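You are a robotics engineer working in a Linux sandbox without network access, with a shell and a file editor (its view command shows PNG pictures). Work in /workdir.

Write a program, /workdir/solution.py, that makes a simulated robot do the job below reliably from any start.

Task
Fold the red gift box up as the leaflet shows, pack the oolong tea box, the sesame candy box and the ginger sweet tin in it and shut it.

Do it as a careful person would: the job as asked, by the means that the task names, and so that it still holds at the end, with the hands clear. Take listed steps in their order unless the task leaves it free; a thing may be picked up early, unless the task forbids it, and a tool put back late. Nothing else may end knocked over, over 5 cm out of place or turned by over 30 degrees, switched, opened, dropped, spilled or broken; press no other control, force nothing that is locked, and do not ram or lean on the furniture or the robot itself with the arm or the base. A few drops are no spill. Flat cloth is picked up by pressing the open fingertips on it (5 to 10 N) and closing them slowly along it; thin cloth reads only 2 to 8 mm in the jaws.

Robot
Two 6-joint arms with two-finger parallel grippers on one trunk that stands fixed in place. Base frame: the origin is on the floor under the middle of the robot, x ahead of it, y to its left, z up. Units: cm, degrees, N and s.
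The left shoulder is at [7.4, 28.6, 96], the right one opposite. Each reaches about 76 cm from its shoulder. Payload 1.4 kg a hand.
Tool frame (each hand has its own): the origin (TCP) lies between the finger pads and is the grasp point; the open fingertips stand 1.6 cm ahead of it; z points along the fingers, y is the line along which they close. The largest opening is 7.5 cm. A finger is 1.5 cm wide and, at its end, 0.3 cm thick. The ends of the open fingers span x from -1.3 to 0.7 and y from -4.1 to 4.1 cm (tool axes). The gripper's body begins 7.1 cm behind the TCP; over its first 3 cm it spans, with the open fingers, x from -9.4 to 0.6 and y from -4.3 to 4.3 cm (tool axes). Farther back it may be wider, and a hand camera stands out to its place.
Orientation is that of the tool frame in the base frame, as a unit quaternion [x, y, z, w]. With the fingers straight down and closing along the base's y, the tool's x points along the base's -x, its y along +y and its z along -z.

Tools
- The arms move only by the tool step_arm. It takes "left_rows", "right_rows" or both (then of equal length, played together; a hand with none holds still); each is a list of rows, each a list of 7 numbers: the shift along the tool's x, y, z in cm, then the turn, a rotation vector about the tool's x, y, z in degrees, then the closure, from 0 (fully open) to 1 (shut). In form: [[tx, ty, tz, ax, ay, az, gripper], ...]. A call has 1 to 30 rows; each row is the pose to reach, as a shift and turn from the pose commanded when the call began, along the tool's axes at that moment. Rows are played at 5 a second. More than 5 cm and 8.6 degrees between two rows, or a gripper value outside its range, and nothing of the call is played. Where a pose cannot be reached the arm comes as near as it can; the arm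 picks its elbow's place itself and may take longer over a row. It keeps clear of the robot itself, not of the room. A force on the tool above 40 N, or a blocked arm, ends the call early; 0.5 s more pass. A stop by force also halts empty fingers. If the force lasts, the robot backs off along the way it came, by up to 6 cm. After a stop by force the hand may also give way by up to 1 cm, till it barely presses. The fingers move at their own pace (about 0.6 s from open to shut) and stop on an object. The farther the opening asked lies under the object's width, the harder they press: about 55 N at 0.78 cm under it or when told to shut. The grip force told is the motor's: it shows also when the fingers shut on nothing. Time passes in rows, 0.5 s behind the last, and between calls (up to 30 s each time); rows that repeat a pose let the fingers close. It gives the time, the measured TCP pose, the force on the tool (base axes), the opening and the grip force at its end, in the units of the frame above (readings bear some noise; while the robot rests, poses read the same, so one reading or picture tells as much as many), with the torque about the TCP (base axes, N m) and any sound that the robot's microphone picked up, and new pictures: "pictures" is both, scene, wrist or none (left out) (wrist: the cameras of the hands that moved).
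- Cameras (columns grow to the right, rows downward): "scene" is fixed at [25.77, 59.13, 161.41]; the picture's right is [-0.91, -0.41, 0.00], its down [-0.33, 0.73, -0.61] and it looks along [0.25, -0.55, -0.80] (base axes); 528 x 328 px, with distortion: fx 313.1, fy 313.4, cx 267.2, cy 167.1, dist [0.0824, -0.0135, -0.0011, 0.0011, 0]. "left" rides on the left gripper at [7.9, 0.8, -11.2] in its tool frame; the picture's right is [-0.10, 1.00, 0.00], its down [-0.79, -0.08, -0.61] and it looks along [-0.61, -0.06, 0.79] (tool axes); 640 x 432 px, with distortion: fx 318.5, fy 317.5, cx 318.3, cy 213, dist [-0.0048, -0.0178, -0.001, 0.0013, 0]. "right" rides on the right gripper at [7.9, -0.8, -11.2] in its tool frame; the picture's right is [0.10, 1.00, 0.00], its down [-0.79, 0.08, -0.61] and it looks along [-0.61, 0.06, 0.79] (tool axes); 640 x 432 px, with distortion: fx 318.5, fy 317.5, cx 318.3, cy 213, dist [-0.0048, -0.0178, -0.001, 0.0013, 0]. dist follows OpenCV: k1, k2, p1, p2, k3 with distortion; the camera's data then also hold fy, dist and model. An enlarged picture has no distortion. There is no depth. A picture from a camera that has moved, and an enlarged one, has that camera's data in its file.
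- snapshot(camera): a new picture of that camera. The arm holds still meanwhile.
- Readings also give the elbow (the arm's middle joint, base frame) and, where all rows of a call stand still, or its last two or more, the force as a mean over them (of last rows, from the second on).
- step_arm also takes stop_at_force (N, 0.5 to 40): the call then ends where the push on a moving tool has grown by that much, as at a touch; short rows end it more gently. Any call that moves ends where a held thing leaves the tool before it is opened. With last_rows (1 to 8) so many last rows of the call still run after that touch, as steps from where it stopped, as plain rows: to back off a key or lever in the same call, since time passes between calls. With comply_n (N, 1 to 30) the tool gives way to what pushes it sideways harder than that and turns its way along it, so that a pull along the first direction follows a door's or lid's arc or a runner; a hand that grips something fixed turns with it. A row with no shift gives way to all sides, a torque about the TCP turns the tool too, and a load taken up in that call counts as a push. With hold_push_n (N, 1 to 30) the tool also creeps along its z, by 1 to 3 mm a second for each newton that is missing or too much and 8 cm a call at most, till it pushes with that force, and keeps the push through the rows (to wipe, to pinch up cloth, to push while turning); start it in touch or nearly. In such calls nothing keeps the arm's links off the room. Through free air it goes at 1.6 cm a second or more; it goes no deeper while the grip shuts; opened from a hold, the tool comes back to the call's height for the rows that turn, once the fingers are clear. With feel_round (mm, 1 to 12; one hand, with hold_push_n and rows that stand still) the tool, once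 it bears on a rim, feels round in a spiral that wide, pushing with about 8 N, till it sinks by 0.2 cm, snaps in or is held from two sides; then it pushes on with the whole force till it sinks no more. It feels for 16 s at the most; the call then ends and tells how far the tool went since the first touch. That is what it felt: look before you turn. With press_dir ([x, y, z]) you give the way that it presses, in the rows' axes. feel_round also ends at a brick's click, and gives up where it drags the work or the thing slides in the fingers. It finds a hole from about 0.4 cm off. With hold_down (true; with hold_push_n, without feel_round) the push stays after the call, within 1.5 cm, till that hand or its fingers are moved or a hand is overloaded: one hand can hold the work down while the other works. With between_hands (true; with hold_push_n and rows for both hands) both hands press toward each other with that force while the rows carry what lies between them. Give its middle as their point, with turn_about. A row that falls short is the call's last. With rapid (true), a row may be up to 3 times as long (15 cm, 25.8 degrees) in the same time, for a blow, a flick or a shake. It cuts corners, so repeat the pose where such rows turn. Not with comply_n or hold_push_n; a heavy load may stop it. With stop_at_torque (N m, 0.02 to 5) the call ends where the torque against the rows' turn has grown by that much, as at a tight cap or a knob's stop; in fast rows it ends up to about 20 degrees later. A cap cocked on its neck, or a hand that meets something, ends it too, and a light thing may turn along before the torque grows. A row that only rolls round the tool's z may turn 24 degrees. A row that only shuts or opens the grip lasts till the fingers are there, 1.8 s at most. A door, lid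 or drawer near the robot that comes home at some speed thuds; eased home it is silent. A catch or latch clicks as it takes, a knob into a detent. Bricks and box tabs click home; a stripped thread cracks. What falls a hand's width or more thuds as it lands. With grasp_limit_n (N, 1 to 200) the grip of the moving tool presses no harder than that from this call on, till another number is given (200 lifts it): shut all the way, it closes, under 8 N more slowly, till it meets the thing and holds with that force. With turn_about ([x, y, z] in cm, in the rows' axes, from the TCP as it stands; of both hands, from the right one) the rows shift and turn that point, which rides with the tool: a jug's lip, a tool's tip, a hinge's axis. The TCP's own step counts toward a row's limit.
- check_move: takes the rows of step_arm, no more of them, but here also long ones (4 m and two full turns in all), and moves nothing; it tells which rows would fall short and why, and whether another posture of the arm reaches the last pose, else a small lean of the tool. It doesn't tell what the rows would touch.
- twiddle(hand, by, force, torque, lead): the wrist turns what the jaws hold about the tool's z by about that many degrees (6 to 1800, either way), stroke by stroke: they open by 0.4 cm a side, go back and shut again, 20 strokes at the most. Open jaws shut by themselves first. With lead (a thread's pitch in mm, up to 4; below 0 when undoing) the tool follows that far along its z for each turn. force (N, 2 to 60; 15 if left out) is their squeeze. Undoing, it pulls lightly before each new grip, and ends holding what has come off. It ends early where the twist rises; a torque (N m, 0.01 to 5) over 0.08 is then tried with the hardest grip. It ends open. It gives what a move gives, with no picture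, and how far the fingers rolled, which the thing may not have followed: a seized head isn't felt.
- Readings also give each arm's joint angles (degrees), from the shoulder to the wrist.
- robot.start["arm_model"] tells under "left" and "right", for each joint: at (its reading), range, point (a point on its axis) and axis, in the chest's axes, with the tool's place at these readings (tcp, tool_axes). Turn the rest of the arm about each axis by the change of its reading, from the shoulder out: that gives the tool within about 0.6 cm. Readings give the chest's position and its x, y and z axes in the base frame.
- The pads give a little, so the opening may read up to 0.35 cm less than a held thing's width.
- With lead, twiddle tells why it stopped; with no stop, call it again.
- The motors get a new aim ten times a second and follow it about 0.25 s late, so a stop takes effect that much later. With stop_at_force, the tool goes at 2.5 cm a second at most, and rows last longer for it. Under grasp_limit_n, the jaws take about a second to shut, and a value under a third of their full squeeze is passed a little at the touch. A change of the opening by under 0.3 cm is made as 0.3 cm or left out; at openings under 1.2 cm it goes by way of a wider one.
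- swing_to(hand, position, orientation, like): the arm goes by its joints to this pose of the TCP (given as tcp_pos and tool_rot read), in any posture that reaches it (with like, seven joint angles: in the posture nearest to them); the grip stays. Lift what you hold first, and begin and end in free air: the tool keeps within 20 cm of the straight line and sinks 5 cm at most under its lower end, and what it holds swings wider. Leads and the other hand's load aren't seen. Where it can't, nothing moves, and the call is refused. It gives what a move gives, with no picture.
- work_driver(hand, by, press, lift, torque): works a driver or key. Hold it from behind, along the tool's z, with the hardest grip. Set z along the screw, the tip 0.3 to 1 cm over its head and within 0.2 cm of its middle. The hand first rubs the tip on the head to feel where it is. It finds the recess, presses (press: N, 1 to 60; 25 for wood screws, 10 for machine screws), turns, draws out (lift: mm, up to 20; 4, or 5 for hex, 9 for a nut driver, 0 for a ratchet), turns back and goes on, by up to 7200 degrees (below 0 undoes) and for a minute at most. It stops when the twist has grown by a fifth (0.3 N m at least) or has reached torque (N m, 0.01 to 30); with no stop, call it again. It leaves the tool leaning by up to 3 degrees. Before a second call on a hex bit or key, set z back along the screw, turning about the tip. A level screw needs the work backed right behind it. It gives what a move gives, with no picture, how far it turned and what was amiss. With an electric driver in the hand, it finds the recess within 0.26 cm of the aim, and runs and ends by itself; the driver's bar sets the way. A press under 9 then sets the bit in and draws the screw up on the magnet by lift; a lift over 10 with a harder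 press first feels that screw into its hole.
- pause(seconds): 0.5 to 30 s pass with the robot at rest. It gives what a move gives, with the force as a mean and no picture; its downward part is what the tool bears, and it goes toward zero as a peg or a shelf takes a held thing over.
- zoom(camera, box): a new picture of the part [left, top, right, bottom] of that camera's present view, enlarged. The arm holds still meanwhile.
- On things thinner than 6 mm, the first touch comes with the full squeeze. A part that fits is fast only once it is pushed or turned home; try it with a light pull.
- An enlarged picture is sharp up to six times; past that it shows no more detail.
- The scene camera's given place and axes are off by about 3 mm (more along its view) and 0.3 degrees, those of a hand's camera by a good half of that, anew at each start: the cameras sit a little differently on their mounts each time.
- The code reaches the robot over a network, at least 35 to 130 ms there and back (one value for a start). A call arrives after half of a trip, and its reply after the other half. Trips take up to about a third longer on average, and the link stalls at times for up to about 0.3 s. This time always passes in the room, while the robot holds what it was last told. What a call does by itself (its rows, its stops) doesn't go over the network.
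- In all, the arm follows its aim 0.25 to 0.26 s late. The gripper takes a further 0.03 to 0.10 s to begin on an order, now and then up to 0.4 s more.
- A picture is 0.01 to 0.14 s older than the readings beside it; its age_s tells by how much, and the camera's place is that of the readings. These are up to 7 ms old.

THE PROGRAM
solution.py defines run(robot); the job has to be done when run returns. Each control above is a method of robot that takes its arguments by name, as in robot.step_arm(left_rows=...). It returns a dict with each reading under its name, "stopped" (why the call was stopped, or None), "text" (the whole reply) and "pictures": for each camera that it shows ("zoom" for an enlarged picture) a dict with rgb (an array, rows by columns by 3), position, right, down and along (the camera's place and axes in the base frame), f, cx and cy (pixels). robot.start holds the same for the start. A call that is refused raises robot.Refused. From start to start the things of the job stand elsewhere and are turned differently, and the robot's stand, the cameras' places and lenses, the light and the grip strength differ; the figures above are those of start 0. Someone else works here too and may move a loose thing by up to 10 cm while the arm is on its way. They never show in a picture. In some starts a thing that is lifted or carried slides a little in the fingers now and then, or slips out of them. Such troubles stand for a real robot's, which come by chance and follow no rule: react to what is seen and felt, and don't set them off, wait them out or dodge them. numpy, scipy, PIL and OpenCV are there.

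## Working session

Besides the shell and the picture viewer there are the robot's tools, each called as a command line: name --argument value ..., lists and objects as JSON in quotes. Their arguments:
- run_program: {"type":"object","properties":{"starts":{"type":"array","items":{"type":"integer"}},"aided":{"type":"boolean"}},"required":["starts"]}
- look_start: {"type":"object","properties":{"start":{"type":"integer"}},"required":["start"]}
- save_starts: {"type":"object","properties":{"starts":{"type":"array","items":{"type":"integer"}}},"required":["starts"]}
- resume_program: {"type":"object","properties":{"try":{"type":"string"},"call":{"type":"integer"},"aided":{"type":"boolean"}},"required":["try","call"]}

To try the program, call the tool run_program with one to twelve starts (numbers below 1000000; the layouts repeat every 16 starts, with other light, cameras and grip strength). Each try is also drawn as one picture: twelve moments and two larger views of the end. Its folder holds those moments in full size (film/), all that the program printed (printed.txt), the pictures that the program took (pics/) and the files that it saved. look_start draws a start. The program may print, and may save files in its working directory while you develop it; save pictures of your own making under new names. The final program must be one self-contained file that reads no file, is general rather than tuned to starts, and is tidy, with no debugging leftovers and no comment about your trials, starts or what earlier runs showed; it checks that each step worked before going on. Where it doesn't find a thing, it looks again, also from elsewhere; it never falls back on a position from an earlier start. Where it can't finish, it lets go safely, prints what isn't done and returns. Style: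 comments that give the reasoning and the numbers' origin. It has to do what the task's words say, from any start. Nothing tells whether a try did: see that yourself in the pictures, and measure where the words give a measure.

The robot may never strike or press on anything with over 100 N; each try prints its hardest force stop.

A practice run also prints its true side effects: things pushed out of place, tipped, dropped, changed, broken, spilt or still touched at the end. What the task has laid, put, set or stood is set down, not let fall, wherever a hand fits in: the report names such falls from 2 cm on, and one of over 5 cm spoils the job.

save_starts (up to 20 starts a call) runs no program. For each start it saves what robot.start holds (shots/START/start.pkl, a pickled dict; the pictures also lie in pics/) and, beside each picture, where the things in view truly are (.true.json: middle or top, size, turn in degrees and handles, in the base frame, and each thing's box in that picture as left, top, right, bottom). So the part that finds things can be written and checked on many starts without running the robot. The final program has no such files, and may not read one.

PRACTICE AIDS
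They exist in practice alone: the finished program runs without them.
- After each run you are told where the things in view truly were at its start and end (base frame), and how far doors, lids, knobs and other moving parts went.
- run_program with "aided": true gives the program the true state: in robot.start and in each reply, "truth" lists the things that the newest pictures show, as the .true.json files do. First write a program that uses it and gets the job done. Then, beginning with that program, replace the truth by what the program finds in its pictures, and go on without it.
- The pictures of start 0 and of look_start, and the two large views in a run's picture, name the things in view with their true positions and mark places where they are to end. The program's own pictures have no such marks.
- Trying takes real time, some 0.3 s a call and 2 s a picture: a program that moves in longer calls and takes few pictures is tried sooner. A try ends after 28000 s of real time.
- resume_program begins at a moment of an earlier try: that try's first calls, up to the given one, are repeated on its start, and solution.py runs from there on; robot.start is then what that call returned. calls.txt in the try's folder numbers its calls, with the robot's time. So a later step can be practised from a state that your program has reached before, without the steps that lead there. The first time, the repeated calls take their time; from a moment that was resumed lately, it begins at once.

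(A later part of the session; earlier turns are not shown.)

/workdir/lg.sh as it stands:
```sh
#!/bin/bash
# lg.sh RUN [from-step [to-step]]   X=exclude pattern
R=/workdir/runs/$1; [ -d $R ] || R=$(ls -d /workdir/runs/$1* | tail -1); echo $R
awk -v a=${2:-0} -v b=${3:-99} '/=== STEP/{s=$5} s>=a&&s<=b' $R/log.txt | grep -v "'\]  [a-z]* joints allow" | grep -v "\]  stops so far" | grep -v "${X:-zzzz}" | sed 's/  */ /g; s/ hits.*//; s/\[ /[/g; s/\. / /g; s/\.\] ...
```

```bash
cd /workdir && for s in 65 69 72; do W=150 N=400 ./lg.sh 085_start$s 14 14 | grep -v "go close_lid:21\(28\|30\|31\|33\)" | sed 's/[RL]walltop=[0-9]* //g; s/true tip.*//' | awk 'NR>9' | head -$([ $s = 65 ] && echo 75 || echo 36); done
```

```text
983  go release:1347 l tip [-3 -6.2 3.9] goal [-2.8 -6.3 3.9] F [-0.7 -0.6 1.2] w 4.54 g 0
984  go release:1348 l tip [-2.9 -6.7 10.8] goal [-2.8 -6.8 11 ] F [-0.5 0.7 -2.3] w 4.54 g 0
985  go let_go:1355 l tip [-27.1 -10.4 20.4] goal [-27.6 -11.8 20.5] F [1.8 -3.5 -1.9] w 4.54 g 0
986  go close_lid:2127 l tip [-0.2 7.8 20.4] goal [-0.5 7.1 18.7] F [-0.7 1.2 7 ] w 7.49 g 0
989  Rinner=99 lid=4 Linner=98 Llidwing=90 tuckflap=85 Rlidwing=34 tilt 0 
991  see close_lid:2127 [40.5 10.4 -93.9] err [0 -0 -0.6] back=95(90) lid=-4(4) tuckflap=153(85) Lwalltop=89(81) Linner=90(98) Rwalltop=89(80) Rinner=
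991  learn close_lid:2127 left
995  back=90 Rinner=99 lid=4 Linner=98 Llidwing=90 tuckflap=91 Rlidwing=34 tilt 0 
1000  back=89 Rinner=99 lid=-0 Linner=98 Llidwing=90 tuckflap=144 Rlidwing=34 tilt 0 
1005  back=89 Rinner=99 lid=-2 Linner=98 Llidwing=90 tuckflap=108 Rlidwing=34 tilt 0 
1010  back=89 Rinner=99 lid=-5 Linner=98 Llidwing=90 tuckflap=110 Rlidwing=34 tilt 0 
1014  back=89 Rinner=99 lid=-2 Linner=98 Llidwing=90 tuckflap=112 Rlidwing=34 tilt 0 
1019  back=90 Rinner=99 lid=5 Linner=98 Llidwing=90 tuckflap=108 Rlidwing=34 tilt 0 
1023  back=91 Rinner=99 lid=10 Linner=98 Llidwing=90 tuckflap=111 Rlidwing=34 tilt 0 
1024  go close_lid:2135 l tip [0.1 1.5 16.5] goal [0 1.5 16.6] F [1.8 5 5.1] w 4.10 g 1
1025  go close_lid:2135 l tip [0.1 0.6 16.1] goal [0 0.6 16 ] F [0.2 5.2 2.5] w 4.10 g 2
1028  back=91 Rinner=96 lid=21 Linner=98 Llidwing=90 tuckflap=114 Rlidwing=30 tilt 1 
1029  go close_lid:2135 l tip [0 -0.2 15.6] goal [0 -0.4 15.4] F [-0.1 6 3.3] w 4.10 g 3
1030  go close_lid:2135 l tip [0 -0.9 15.2] goal [0 -1.2 14.7] F [1 3.1 4 ] w 4.10 g 2
1033  back=91 Rinner=94 lid=26 Linner=98 Llidwing=90 tuckflap=120 Rlidwing=25 tilt 0 
1034  go close_lid:2135 l tip [0 -1.3 14.7] goal [0 -2 13.9] F [-0.8 4.9 4.6] w 4.13 g 4
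1035  go close_lid:2135 l tip [0.1 -2.2 13.9] goal [0 -2.7 13.1] F [-0.2 4.1 6.5] w 4.13 g 3
1038  back=91 lid=35 Linner=98 Llidwing=90 tuckflap=124 Rlidwing=15 tilt 0 
1039  go close_lid:2135 l tip [0.1 -4.1 11.5] goal [0 -3.2 12.1] F [0.8 1.9 2.9] w 4.13 g 2
1040  go close_lid:2135 l tip [-0 -4.8 10.2] goal [-0 -3.6 11.3] F [0.9 2.3 2.2] w 4.13 g 3
1043  back=91 Rinner=86 lid=62 Linner=98 Llidwing=90 tuckflap=114 Rlidwing=-7 tilt 0 
1045  see close_lid:2136 [39.1 10.4 -94.3] err [0 -0.1 -1.1] lid=61(62) tuckflap=123(114) Lwalltop=89(81) Linner=90(98) Rwalltop=89(94) Rinner=90(86) 
1045  learn close_lid:2136 left
1046  go close_lid:2138 l tip [-0.4 -4.7 9.5] goal [0 -3.8 10.5] F [0.7 3 0.6] w 4.13 g 2
1049  back=91 Rinner=86 lid=68 Linner=98 Llidwing=90 tuckflap=110 Rlidwing=-11 tilt 0 
1050  ! close_lid:2138 ['l'] stopped in row 1 (left hand): the held thing left the tool; the commanded pose is now the measured one stopped in row 1 (
1050  go close_lid:2138 l tip [-0.5 -4.8 9.2] goal [0 -4 9.8] F [2.1 0.9 2 ] w 4.10 g 2
1051  go close_lid:2138 l tip [-0.3 -4.9 8.7] goal [-0 -4.2 9.3] F [-0.8 0.1 4.2] w 4.06 g 0
1054  back=91 Rinner=86 lid=72 Linner=98 Llidwing=90 tuckflap=108 Rlidwing=-13~ tilt 0 
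1055  go close_lid:2140 l tip [-0.2 -6 9.1] goal [0 -6.7 9.1] F [-0.9 -2.3 1.2] w 7.49 g 0
1058  back=91 Rinner=86 lid=68 Linner=98 Llidwing=90 tuckflap=104 Rlidwing=-12 tilt 0 
1059  go close_lid:2142 l tip [-0.1 -6.2 8.6] goal [-0 -6.9 8.6] F [-0.8 -1.7 1.6] w 7.49 g 0
1060  go close_lid:2142 l tip [-0.1 -6.6 8.1] goal [0 -7.2 8 ] F [-0 0.4 2.7] w 7.49 g 0
1063  back=91 Rinner=86 lid=77 Linner=98 Llidwing=90 tuckflap=100 Rlidwing=-18 tilt 0 
1064  go close_lid:2142 l tip [-0.1 -7.2 7.4] goal [0 -7.4 7.3] F [-0.4 -1 3.4] w 7.49 g 0
1065  go close_lid:2142 l tip [-0 -7.4 6.7] goal [-0 -7.5 6.7] F [-1.4 -1.6 2.8] w 7.49 g 0
1068  back=91 Rinner=86~ lid=89 Linner=98 Llidwing=90 tuckflap=91 Rlidwing=-27 tilt 0 
1069  go close_lid:2142 l tip [-0.1 -7.6 6.6] goal [0 -7.5 6.4] F [-1.9 -2.5 14.1] w 7.49 g 0
1071  go close_lid:2145 l tip [-0.1 -7.4 14.5] goal [0 -7.2 14.9] F [0.2 0.7 -1 ] w 7.49 g 0
1074  back=90 Rinner=86~ lid=83 Linner=98 Llidwing=90 tuckflap=96 Rlidwing=-22 tilt 0 
1076  see close_lid:2150 [38.4 10.7 -93.7] err [0 -0 -0.4] lid=45(83) tuckflap=113(96) Lwalltop=89(81) Linner=90(98) Rwalltop=89(94) Rinner=90(86) Rli
1076  learn close_lid:2150 left
1077  go close_lid:2127 l tip [0 -4.2 14.3] goal [-0.3 -4.9 14.5] F [1.8 3.7 0.9] w 7.49 g 0
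1080  back=90 Rinner=86 lid=83 Linner=98 Llidwing=90 tuckflap=96 Rlidwing=-22 tilt 0 
1082  see close_lid:2127 [38.5 10.7 -93.6] err [0 -0 -0.4] lid=45(83) tuckflap=113(96) Lwalltop=89(81) Linner=90(98) Rwalltop=89(94) Rinner=90(86) Rli
1082  learn close_lid:2127 left
1086  back=90 Rinner=86 lid=83 Linner=98 Llidwing=90 tuckflap=96 Rlidwing=-22 tilt 0 
1091  back=90 Rinner=86 lid=83 Linner=98 Llidwing=90 tuckflap=96 Rlidwing=-22 tilt 0 
1096  back=90 Rinner=86 lid=83 Linner=98 Llidwing=90 tuckflap=96 Rlidwing=-22 tilt 0 
1101  back=90 Rinner=86 lid=83 Linner=98 Llidwing=90 tuckflap=96 Rlidwing=-22 tilt 0 
1105  back=90 Rinner=86 lid=83 Linner=98 Llidwing=90 tuckflap=96 Rlidwing=-22 tilt 0 
1109  back=90 Rinner=86 lid=83 Linner=98 Llidwing=90 tuckflap=96 Rlidwing=-22 tilt 0 
1114  back=90 Rinner=86 lid=83 Linner=98 Llidwing=90 tuckflap=96 Rlidwing=-22 tilt 0 
1115  go close_lid:2135 l tip [0.2 -3.2 12.4] goal [0 -3 12.2] F [0.9 0.4 1.3] w 4.10 g 0
1116  go close_lid:2135 l tip [0.2 -3.5 11.6] goal [0 -3.5 11.3] F [1 1 0.3] w 4.10 g 0
1119  back=90 Rinner=86 lid=83 Linner=98 Llidwing=90 tuckflap=96 Rlidwing=-22 tilt 0 
1121  see close_lid:2136 [38.5 10.7 -93.5] err [0.1 -0 -0.2] lid=46(83) tuckflap=118(96) Lwalltop=89(81) Linner=90(98) Rwalltop=89(94) Rinner=90(86) R
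1121  learn close_lid:2136 left
1122  go close_lid:2138 l tip [0 -3.9 10.7] goal [0 -3.8 10.5] F [-0.5 0.4 0.2] w 4.10 g 0
1125  back=90 Rinner=86~ lid=83 Linner=98 Llidwing=90 tuckflap=96 Rlidwing=-22 tilt 0 
1126  go close_lid:2138 l tip [0.3 -3.8 10.3] goal [0 -4 9.8] F [0.2 1.3 2.8] w 4.10 g 0
1127  go close_lid:2138 l tip [0.3 -4 9.6] goal [0 -4.1 9.3] F [-0.2 0.1 3 ] w 4.10 g 0
1130  back=90 Rinner=86~ lid=88 Linner=98 Llidwing=90 tuckflap=92 Rlidwing=-26 tilt 0 
1131  go close_lid:2140 l tip [-0.4 -6.8 8.4] goal [0 -6.6 9.1] F [-0 -2.5 -0.1] w 7.49 g 0
1134  back=90 Rinner=86~ lid=82 Linner=98 Llidwing=90 tuckflap=97 Rlidwing=-22 tilt 0 
1135  go close_lid:2142 l tip [-0.6 -7.3 7.8] goal [0 -6.9 8.6] F [-0.2 -0.8 0.2] w 7.49 g 0
1136  go close_lid:2142 l tip [-0.4 -7.3 7.1] goal [-0 -7.2 8 ] F [-0.6 -1.7 1.2] w 7.49 g 0
1139  back=90 Rinner=86~ lid=85 Linner=98 Llidwing=90 tuckflap=94 Rlidwing=-24 tilt 0 
1140  go close_lid:2142 l tip [-0.2 -7.3 6.5] goal [-0 -7.4 7.3] F [-0.3 -0.7 0 ] w 7.49 g 0
1141  go close_lid:2142 l tip [0.2 -6.9 6.5] goal [0 -7.5 6.7] F [-4.3 -6.6 10.7] w 7.49 g 0
1009  go release:1348 l tip [-3.1 -7.1 10.7] goal [-3 -6.9 11 ] F [-0 1.1 -0.2] w 4.48 g 0
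1010  go let_go:1355 l tip [-26.1 -9.7 20.4] goal [-26.1 -10 20.4] F [1.1 0.4 1 ] w 4.48 g 0
1011  go close_lid:2127 l tip [-0.1 9.8 24.8] goal [0.4 9.5 25.3] F [0.8 2.4 0.8] w 7.46 g 0
1014  Rbackear=90 Linner=95 Llidwing=96 lid=-2 tuckflap=61 Rlidwing=95 tilt 0 
1017  see close_lid:2127 [41.6 11.7 -90.4] err [-0.1 0 -0.4] Lwalltop=90(84) Linner=90(95)
1021  Rbackear=90 Linner=95 Llidwing=96 lid=-2 tuckflap=61 Rlidwing=95 tilt 0 
1026  Rbackear=90 Linner=95 Llidwing=96 lid=5 tuckflap=70 Rlidwing=95 tilt 0 
1031  Rbackear=90 Linner=95 Llidwing=96 lid=5 tuckflap=95 Rlidwing=95 tilt 0 
1036  Rbackear=90 Linner=95 Llidwing=96 lid=6 tuckflap=112 Rlidwing=95 tilt 0 
1040  Rbackear=90 Linner=95 Llidwing=95 lid=6 tuckflap=120 Rlidwing=95 tilt 0 
1045  Rbackear=90 Linner=95 Llidwing=95 lid=7 tuckflap=119 Rlidwing=95 tilt 0 
1047  go close_lid:2135 l tip [-0 0.8 15.8] goal [-0 1.4 16.1] F [0.5 4 4.6] w 4.10 g 2
1050  back=91 Rbackear=90~ Linner=95 Llidwing=95 lid=22 tuckflap=115 Rlidwing=95 tilt 0 
1051  go close_lid:2135 l tip [0.1 -0.1 15.2] goal [-0 0.5 15.5] F [0.8 3.6 3.7] w 4.06 g 2
1052  go close_lid:2135 l tip [0.1 -0.7 14.8] goal [-0 -0.4 14.8] F [0.7 1.8 2.2] w 4.06 g 2
1055  back=91 Rbackear=90~ Linner=95 Llidwing=95 lid=32 tuckflap=115 Rlidwing=95 tilt 0 
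1056  go close_lid:2135 l tip [0 -1.5 14 ] goal [-0 -1.1 14 ] F [1.3 3.9 3.1] w 4.06 g 2
1057  go close_lid:2135 l tip [-0 -2.1 13.2] goal [0 -1.8 13.1] F [0.9 0 4.1] w 4.06 g 3
1060  back=91 Rbackear=90~ Linner=95 Llidwing=95 lid=44 tuckflap=114 Rlidwing=95 tilt 0 
1061  go close_lid:2135 l tip [-0.1 -2.7 12 ] goal [0 -2.4 12.2] F [0.6 0.8 2.8] w 4.06 g 2
1062  go close_lid:2135 l tip [0 -3 11.2] goal [-0 -2.8 11.4] F [0 -0.6 3.3] w 4.06 g 3
1065  back=91 Rbackear=90~ Linner=95 Llidwing=95 lid=56 tuckflap=115 Rlidwing=95 tilt 0 
1067  see close_lid:2136 [41.7 11.7 -90.2] err [-0.1 0.1 -0.2] lid=65(56) tuckflap=96(115) Lwalltop=90(84) Linner=90(95)
1068  go close_lid:2148 l tip [0.8 -2.2 13 ] goal [0.1 -3.4 11.5] F [-0.4 1.5 0 ] w 7.49 g 0
1071  back=91 Rbackear=90~ Linner=95 Llidwing=95 lid=35 tuckflap=70 Rlidwing=95 tilt 0 
1072  go close_lid:2149 l tip [0.7 -2.3 13.3] goal [0.5 -2.5 13.3] F [0.3 1.6 -1.6] w 7.49 g 0
1073  go close_lid:2149 l tip [0.7 -2.3 13.3] goal [0.5 -2.5 13.3] F [1 1.2 -0.5] w 7.49 g 0
1076  back=91 Rbackear=90~ Linner=95 Llidwing=95 lid=34 tuckflap=70 Rlidwing=95 tilt 0 
1077  go close_lid:2149 l tip [-3.9 -7.9 21.4] goal [-4 -7.7 21.8] F [0.9 0.6 -0.9] w 7.49 g 0
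1080  back=91 Rbackear=90~ Linner=95 Llidwing=95 lid=29 tuckflap=70 Rlidwing=95 tilt 0 
1082  see close_lid:2150 [41.8 11.6 -90.2] err [-0.1 0 -0.2] lid=31(29) tuckflap=70(70) Lwalltop=90(84) Linner=90(95)
1083  go close_lid:2127 l tip [-0 -0.4 20.4] goal [0.4 -0.3 20.5] F [0.9 -2.5 -1.9] w 7.49 g 0
1086  Louter=90 Rbackear=90~ Linner=95 Llidwing=95 lid=29 tuckflap=70 Rlidwing=95 tilt 0 
1088  see close_lid:2127 [41.8 11.6 -90 ] err [-0 0 0.1] Lwalltop=90(84) Linner=90(95)
1092  Louter=90 Rbackear=90~ Linner=95 Llidwing=95 lid=29 tuckflap=70 Rlidwing=95 tilt 0 
1097  Louter=90 Rbackear=90~ Linner=95 Llidwing=95 lid=32 tuckflap=83 Rlidwing=95 tilt 0 
915  go release:1347 l tip [-3.3 -6.5 3.7] goal [-3.2 -6.6 3.9] F [-1.2 1.2 -0.4] w 4.46 g 0
916  go release:1348 l tip [-3.2 -7.2 10.8] goal [-3.2 -7.1 11 ] F [-0.8 3.1 -1 ] w 4.46 g 0
917  go let_go:1355 l tip [-26.2 -10.2 20.2] goal [-26.9 -10.4 20.2] F [-0 -3.9 -2.6] w 4.46 g 0
919  go close_lid:2127 l tip [1 16 17.3] goal [1.5 16.6 18.7] F [1 6.5 0.3] w 7.47 g 0
922  back=89 Router=90 Llidwing=88 lid=-17 tuckflap=53 Rlidwing=92 tilt 0 
925  see close_lid:2127 [41.1 11.1 -92.3] err [0.2 -0.2 0.6] back=84(89) lid=-26(-17) tuckflap=154(53) Rlidwing=165(92)
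925  learn close_lid:2127 left
929  back=90 Router=90 Llidwing=88 lid=-12 tuckflap=53 Rlidwing=92 tilt 0 
934  back=90 Router=90 Llidwing=88 lid=-12 tuckflap=53 Rlidwing=92 tilt 0 
938  back=91 Router=90 Llidwing=88 lid=-8 tuckflap=57 Rlidwing=92 tilt 0 
943  back=91 Router=90 Llidwing=88 lid=-9 tuckflap=57 Rlidwing=92 tilt 0 
948  back=91 Router=90 Llidwing=88 lid=-7 tuckflap=57 Rlidwing=92 tilt 0 
953  back=91 Router=90 Llidwing=88 lid=-6 tuckflap=57 Rlidwing=92 tilt 1 
955  go close_lid:2135 l tip [-0 6.8 18.5] goal [-0 7.4 18.4] F [-1.1 1.4 0.5] w 4.12 g 0
958  back=91 Router=90 Llidwing=88 lid=-3 tuckflap=57 Rlidwing=92 tilt 0 
959  go close_lid:2135 l tip [0.1 6.5 18.3] goal [0 6.2 18 ] F [0.7 2.6 1.1] w 4.12 g 0
960  go close_lid:2135 l tip [0.1 5.1 17.5] goal [-0 5 17.6] F [-1.5 -4.2 -0.7] w 4.12 g 0
963  back=91 Router=90 Llidwing=88 lid=4 tuckflap=57 Rlidwing=92 tilt 0 
964  go close_lid:2135 l tip [0.2 4.5 17.2] goal [0 3.9 17 ] F [0.7 2.3 0.7] w 4.12 g 0
965  go close_lid:2135 l tip [0.1 2.5 16.6] goal [-0 2.9 16.5] F [0.7 5 2 ] w 4.12 g 0
968  back=91 Router=90 Llidwing=88 lid=17 tuckflap=57 Rlidwing=92 tilt 0 
969  go close_lid:2135 l tip [0.1 1.6 16.4] goal [0 1.9 16 ] F [0.8 5.8 2.3] w 4.12 g 0
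970  go close_lid:2135 l tip [0.1 0.9 15.7] goal [0 1 15.4] F [0.6 3.1 2.6] w 4.12 g 0
973  back=91 Router=90 Llidwing=88 lid=29 tuckflap=57 Rlidwing=92 tilt 0 
974  go close_lid:2135 l tip [0.1 -0.2 14.8] goal [0 0.1 14.7] F [0.6 2.6 3.8] w 4.12 g 0
975  go close_lid:2135 l tip [0.1 -1.1 14 ] goal [0 -0.6 13.9] F [1.4 2.7 1.1] w 4.12 g 0
978  back=91 Router=90 Llidwing=88 lid=48 tuckflap=57 Rlidwing=92 tilt 0 
979  go close_lid:2135 l tip [0.1 -1.8 12.9] goal [0 -1.3 13.1] F [0.8 2.4 2.4] w 4.12 g 0
980  go close_lid:2135 l tip [0 -2.4 11.9] goal [-0 -1.9 12.1] F [1.7 1.6 2.5] w 4.12 g 0
983  back=91 Router=90 Llidwing=89 lid=66 tuckflap=57 Rlidwing=92 tilt 0 
984  go close_lid:2135 l tip [-0 -2.7 11.2] goal [-0 -2.3 11.3] F [1.1 1.1 2.5] w 4.12 g 0
986  see close_lid:2136 [41.2 11.2 -89 ] err [3.5 -0.1 -0.1] back=84(91) lid=86(72) tuckflap=0(57) Rlidwing=165(92)
986  learn close_lid:2136 left
987  go close_lid:2148 l tip [0.2 -1.6 12.5] goal [-0.1 -2.7 11.2] F [-1.3 0 0.4] w 7.49 g 0
990  back=91 Router=90 Llidwing=89 lid=70 tuckflap=57 Rlidwing=92 tilt 0 
991  go close_lid:2149 l tip [0.2 -1.4 13.5] goal [-0.1 -1.9 12.9] F [0.7 1.4 0.6] w 7.49 g 0
```

```bash
cd /workdir; ls; wc -l s?_*.py; cat lg.sh
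```

```text
__pycache__
all_scene.png
arm0.py
body.pkl
c1.py
c2.py
c3.py
core.py
d0.txt
d1.txt
dbg.py
dbg2.py
dbg3.py
dev.py
dg.py
dry.py
dry.txt
dump.py
ed.py
ev.py
f1.py
f2.py
f3.py
f4.py
f5.py
fake.py
items.pkl
items.py
iv.py
iv2.py
last.sh
leaf_all.png
lg.sh
lib.py
mk.sh
mos.py
offs.pkl
offs.py
offs2.py
old
p15.py
p16.py
pic.py
pics
pl.py
probe1.pkl
probe2.pkl
qs.py
rect.png
runs
s1_geo.py
s2_box.py
s3_see.py
s4_bot.py
s5_fold.py
s6_pack.py
s7_run.py
shots
show.py
solution.py
start0
t5.py
t6.py
t7.py
t8.py
top.py
top2.py
v.png
vis.py
wall.py
   244 s1_geo.py
   119 s2_box.py
   364 s3_see.py
   371 s4_bot.py
  1066 s5_fold.py
   254 s6_pack.py
    52 s7_run.py
  2470 total
#!/bin/bash
# lg.sh RUN [from-step [to-step]]   X=exclude pattern
R=/workdir/runs/$1; [ -d $R ] || R=$(ls -d /workdir/runs/$1* | tail -1); echo $R
awk -v a=${2:-0} -v b=${3:-99} '/=== STEP/{s=$5} s>=a&&s<=b' $R/log.txt | grep -v "'\]  [a-z]* joints allow" | grep -v "\]  stops so far" | grep -v "${X:-zzzz}" | sed 's/  */ /g; s/ hits.*//; s/\[ /[/g; s/\. / /g; s/\.\]/]/g' | awk '{$2="";print}' | cut -c1-${W:-170} | head -${N:-120}
```

```bash
cd /workdir; cat s6_pack.py
```

```text
# -------------------------------------------------------------------------------------- packing

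PADS = vec(0, 0, .9)    # the middle of the pads' bearing on a low thing, in the tool frame
HOLD = 1.15             # its height over the thing's bottom, which leaves the tips 0.5 cm clear
PACK_PLACE = (40, 12, -122)


class Item:
    """A thing to pack: its size, and the spot in the box over which the hand lets it go.

    The three lie side by side, clear of where the wings and the tuck flap will come down. The
    fingers thicken upward, so near a wall the hand has to lean away from it by `lean`.
    """

    def __init__(self, name, colour, size, spot, lean):
        self.name, self.colour, self.size, self.spot, self.lean = name, colour, size, spot, lean
        self.round = size[0] == size[1]
        self.place = None       # x, y, z of the middle of its bottom, and its heading

    def outline(self):
        if self.round:
            return self.size[0] / 2 * np.c_[cos(np.arange(0, 360, 15)), sin(np.arange(0, 360, 15))]
        return rectangle(*self.size[:2])

    def corners(self, place):
        flat = self.outline() @ rot_z(place[3])[:2, :2].T
        return np.vstack([np.c_[flat, np.full(len(flat), z)] for z in (0, self.size[2])]) + place[:3]


def items():
    return [Item('oolong tea box', 'green', (11.5, 4.6, 2.2), (-1.6, 2.9), 17),
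            Item('sesame candy box', 'yellow', (10, 4.4, 1.8), (-2.7, -2.3), -17),
            Item('ginger sweet tin', 'orange', (5, 5, 1.8), (5.2, -1.8), -14)]


def patch(view, item, expected):
    """The item's silhouette: the hull of its colour's blob near `expected`, which fills in print
    and glare. The tin's gold rim reads as yellow."""
    mask = cv2.morphologyEx(view.colour(item.colour), cv2.MORPH_OPEN, np.ones((3, 3), np.uint8))
    if item.round:
        mask = np.maximum(mask, view.colour('yellow') * cv2.dilate(mask, np.ones((15, 15), np.uint8)))
    count, labels = cv2.connectedComponents(np.uint8(cv2.morphologyEx(mask, cv2.MORPH_CLOSE, np.ones((5, 5)))))
    nearness = np.exp(-cv2.distanceTransform(1 - expected, cv2.DIST_L2, 3) / 60)
    weights = np.bincount(labels.ravel(), (mask * nearness).ravel(), count)[1:]
    inside = np.bincount(labels.ravel(), expected.ravel(), count) / np.bincount(labels.ravel(), None, count).clip(1)
    silhouette = np.zeros(mask.shape, np.uint8)
    if count > 1:
        blobs = [1 + weights.argmax(), *(1 + np.flatnonzero(inside[1:] > .8))]
        cv2.fillConvexPoly(silhouette, cv2.convexHull(cv2.findNonZero(np.uint8(np.isin(labels, blobs)))), 1)
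    return silhouette


def search_item(b, item, views):
    """Look for the item's colour and shape all over the table."""
    seen = np.max([view.from_above(view.colour(item.colour), 2) for view in views], 0) * (MAP[..., 1] > -48)
    place, match = best_match(seen, -.3 * seen, [item.outline()], [0] if item.round else range(0, 180, 6))
    if match < .25:
        return False
    on_tray = (np.abs((place[:2] - b.tray[:2]) @ rot_z(b.tray[2])[:2, :2]) < (8, 12)).all()
    item.place = vec(*place[:2], TABLE + (.4 if on_tray else .15), place[2])
    return True


def fit_item(item, view, height=True):
    """Fit the item's outline to its silhouette; tells whether the two agree. With `height` its
    size in the picture gives its distance too, which makes up for the arm's own error."""
    camera = view.camera()

    def covered(place):
        hull = cv2.convexHull(np.int32(16 * project(camera, item.corners(place)).clip(-999, 1999)))
        return cv2.fillConvexPoly(np.zeros(view.red.shape, np.uint8), hull, 1, shift=4)

    def cost(place):
        """One less the overlap of the two, over their union."""
        outline = covered(place)
        both = cv2.countNonZero(cv2.bitwise_and(outline, mask))
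        union = cv2.countNonZero(outline) + cv2.countNonZero(mask) - both
        return 1 - both / max(union, 1) + .004 * (place[2] - item.place[2]) ** 2

    place, ray = item.place.copy(), item.place[:3] - camera['position']
    level = [(1, 0, 0, 0), (0, 1, 0, 0)] + [(0, 0, 0, 10)] * (not item.round)
    deep = level + [(*ray / np.linalg.norm(ray), 0)] * height
    for axes, sizes in ((level, (3, 1.5, .7, .3)), (deep, (.6, .3, .15, .07))):
        mask = patch(view, item, covered(place))
        place = descend(cost, place, axes, sizes)
    if cost(place) > (.4 if height else .75) or mask.sum() < 300:
        return False
    item.place = place
    return True


def over_item(item, heading, tilt, lean, height=0, width=6.6):
    """The right hand astride the item, its camera toward `heading` and its fingers tilted away.
    Higher up it keeps to the camera's side, which brings the whole item into the picture."""
    heading += 0 if item.round else wrap(item.place[3] - heading, 180)
    R = rot_z(heading) @ rot_x(lean) @ aimed(180, tilt, 0)
    place = item.place[:3] + rot_z(heading) @ (ramp(height, (1, 0), (8, 4)), 0, HOLD + height)
    return Goal(place - R @ PADS, R, closure_for(width))


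def into_box(b, item, tilt, spot, width):
    """The way down into the box: through its middle, then aside and leaning, until the item's
    lower edge touches the floor. Tilted, the hand's broad back clears the left wall."""
    low = 2 * HALF_CARD + HOLD * cos(item.lean) + item.size[1] / 2 * abs(sin(item.lean))
    return [b.at((spot[0], y, z), rot_x(lean) @ aimed(180, tilt, 0), closure_for(width), PADS)
            for y, z, lean in ((-.8, 12, 4), (.2 * spot[1], 8, .2 * item.lean), (.6 * spot[1], 5.5, .6 * item.lean),
                               (spot[1], 4.2, item.lean), (spot[1], low, item.lean))]


def hand_gaps(b, goal, frames):
    """How well the right hand fits at a goal: its reach, and its room to the box, the trunk, the
    things on the table and the cabinet on the right."""
    q, miss = b.arm['right'].solve(goal.p, goal.R)
    S = b.arm['right'].spheres(q, goal.closure)
    return [b.arm['right'].slack(q) / 5 - 4 * miss, panel_gap(frames, S) + .5, trunk_gap(S) + .5,
            (S[20:, 2] - S[20:, 3]).min() - TABLE - 2.6, (S[:, 1] - S[:, 3] + 49 + 99 * (S[:, 0] < b.edge + 26)).min()]


def plan_grasp(b, item):
    """The heading, tilt and lean of the hand that suit both the tray and the box best."""
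    frames = b.box.frames()

    def cost(goals):
        gaps = np.array([hand_gaps(b, goal, frames) for goal in goals]).min(0)
        return (np.maximum(2 - gaps, 0) ** 2).sum()

    headings = range(0, 360, 30) if item.round else (item.place[3], item.place[3] + 180)
    plans = []
    for tilt in range(15, 41, 5):
        placing = cost(into_box(b, item, tilt, item.spot, item.size[1] + 1))
        plans += [(placing + .02 * abs(lean) + cost([over_item(item, heading, tilt, lean, z) for z in (0, 8)]), heading, tilt, lean)
                  for heading in headings for lean in (0, 10, -10)]
    return min(plans)[1:]


def find_item(b, item):
    """Search the scene and the right hand's view; failing that, look again from elsewhere."""
    for place in (None, (32, -30, 98), (36, -12, 104), (30, -42, 100)):
        if place:
            b.travel('right', Goal(place, DOWN, 0))
        if search_item(b, item, [b.view('scene'), b.view('right')]):
            return
    raise Stuck(f'the {item.name} is nowhere to be seen')


def pick(b, item):
    """Home in on the item with the hand's camera and lift it with a light grip; gives the tilt."""
    def over(*how):
        return over_item(item, heading, tilt, lean, *how)

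    def shift():
        """By how much a new picture moves the item's corners; None if it does not show the item."""
        before = item.corners(item.place)
        if fit_item(item, b.view('right')):
            return np.abs(item.corners(item.place) - before).max()

    for _ in range(4):      # till it is seen where it was expected
        heading, tilt, lean = plan_grasp(b, item)
        b.travel('right', over(8))
        moved = shift()
        if moved is None or moved < 3:
            break
    for _ in range(4):
        if moved is not None and moved < 5:
            b.track('right', over(3.2), speed=2)
            moved = shift()
        if moved is None or moved < .7:
            break
    if moved is None or moved > 1.5:
        item.place = None
        return None
    b.track('right', over(2.8), over(1), over(0), speed=1.2)
    b.move('right', *[over(0, 0)] * 8, grasp_limit_n=9)
    if abs(b.width('right') - item.size[1]) > .7:
        b.move('right', *[over(0)] * 3, over(8))
        item.place = None
        return None
    p, R = over(0).p, over(0).R
    b.load['right'] = [(*R.T @ (corner - p), .3) for corner in item.corners(item.place)]
    b.move('right', over(1, 0), over(5, 0), speed=1.5)
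    return tilt


def set_down(b, item, tilt):
    """Carry the item into the box, allowing for any slip in the fingers, and let it go."""
    def way(width, slip=np.zeros(3)):
        return [goal.shifted(-slip) for goal in into_box(b, item, tilt, item.spot, width)]

    b.approach('right', lambda: way(0)[0])
    p, R = b.pose('right')
    item.place = vec(*p + R @ PADS - (0, 0, HOLD), b.box.place[2])
    unslipped = item.place[:3].copy()
    fit_item(item, b.view('right'))
    if b.width('right') < 1:
        raise Dropped
    slip = b.box.R @ np.clip(b.box.R.T @ (item.place[:3] - unslipped), (-2, 0, -.8), (2, 0, 0))
    b.track('right', *way(0, slip)[1:], speed=1.5)
    b.load['right'] = []
    opened = way(item.size[1] + 1.1, slip)
    b.move('right', *[opened[-1]] * 4)
    b.move('right', *opened[-2::-1], speed=1.5)
    b.relax('right')


def look_in(b):
    """Look down into the box, which also sets the arm's offsets right for working in it."""
    b.approach('right', lambda: over_box(b))
    b.look('right')


def over_box(b):
    return b.at((2.5, -1, 13), rot_x(4) @ aimed(180, 14, 0), 0, PADS)


def lies_in_box(b, item):
    """Whether the item is seen on the box's floor, short of its walls."""
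    look_in(b)
    item.place = vec(*b.box.origin + b.box.R @ (*item.spot, 2 * HALF_CARD), b.box.place[2])
    if not fit_item(item, b.view('right'), height=False):
        item.place = None
        return False
    return (np.abs((item.corners(item.place) - b.box.origin) @ b.box.R)[:, :2] < (10.3, 7.2)).all()


def pack(b, item):
    """An item that slips out on the way is found and picked up again."""
    tilt = None
    for _ in range(7):
        try:
            if not b.load['right']:
                if item.place is None:
                    find_item(b, item)
                tilt = pick(b, item)
            if b.load['right']:
                set_down(b, item, tilt)
                if lies_in_box(b, item):
                    return
        except (Dropped, Bumped):
            if abs(b.width('right') - item.size[1]) > .7 or not b.load['right']:
                b.load['right'] = []
            b.back_off('right')
            if not b.load['right'] and lies_in_box(b, item):
                return
    raise Stuck(f'the {item.name} cannot be brought into the box')


def make_ready(b):
    """Turn the box so that the right arm reaches into it along its length."""
    keys = [('right', into_box(b, item, 25, item.spot, 0)[i]) for item in items() for i in (0, -1)]
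    keys += [('right', over_box(b)), ('right', Grip.pose(b.box, 'right', True))]
    hold(b, 'right', b.best_place(PACK_PLACE, keys), wide=True)
    let_go(b)
    look_in(b)
```

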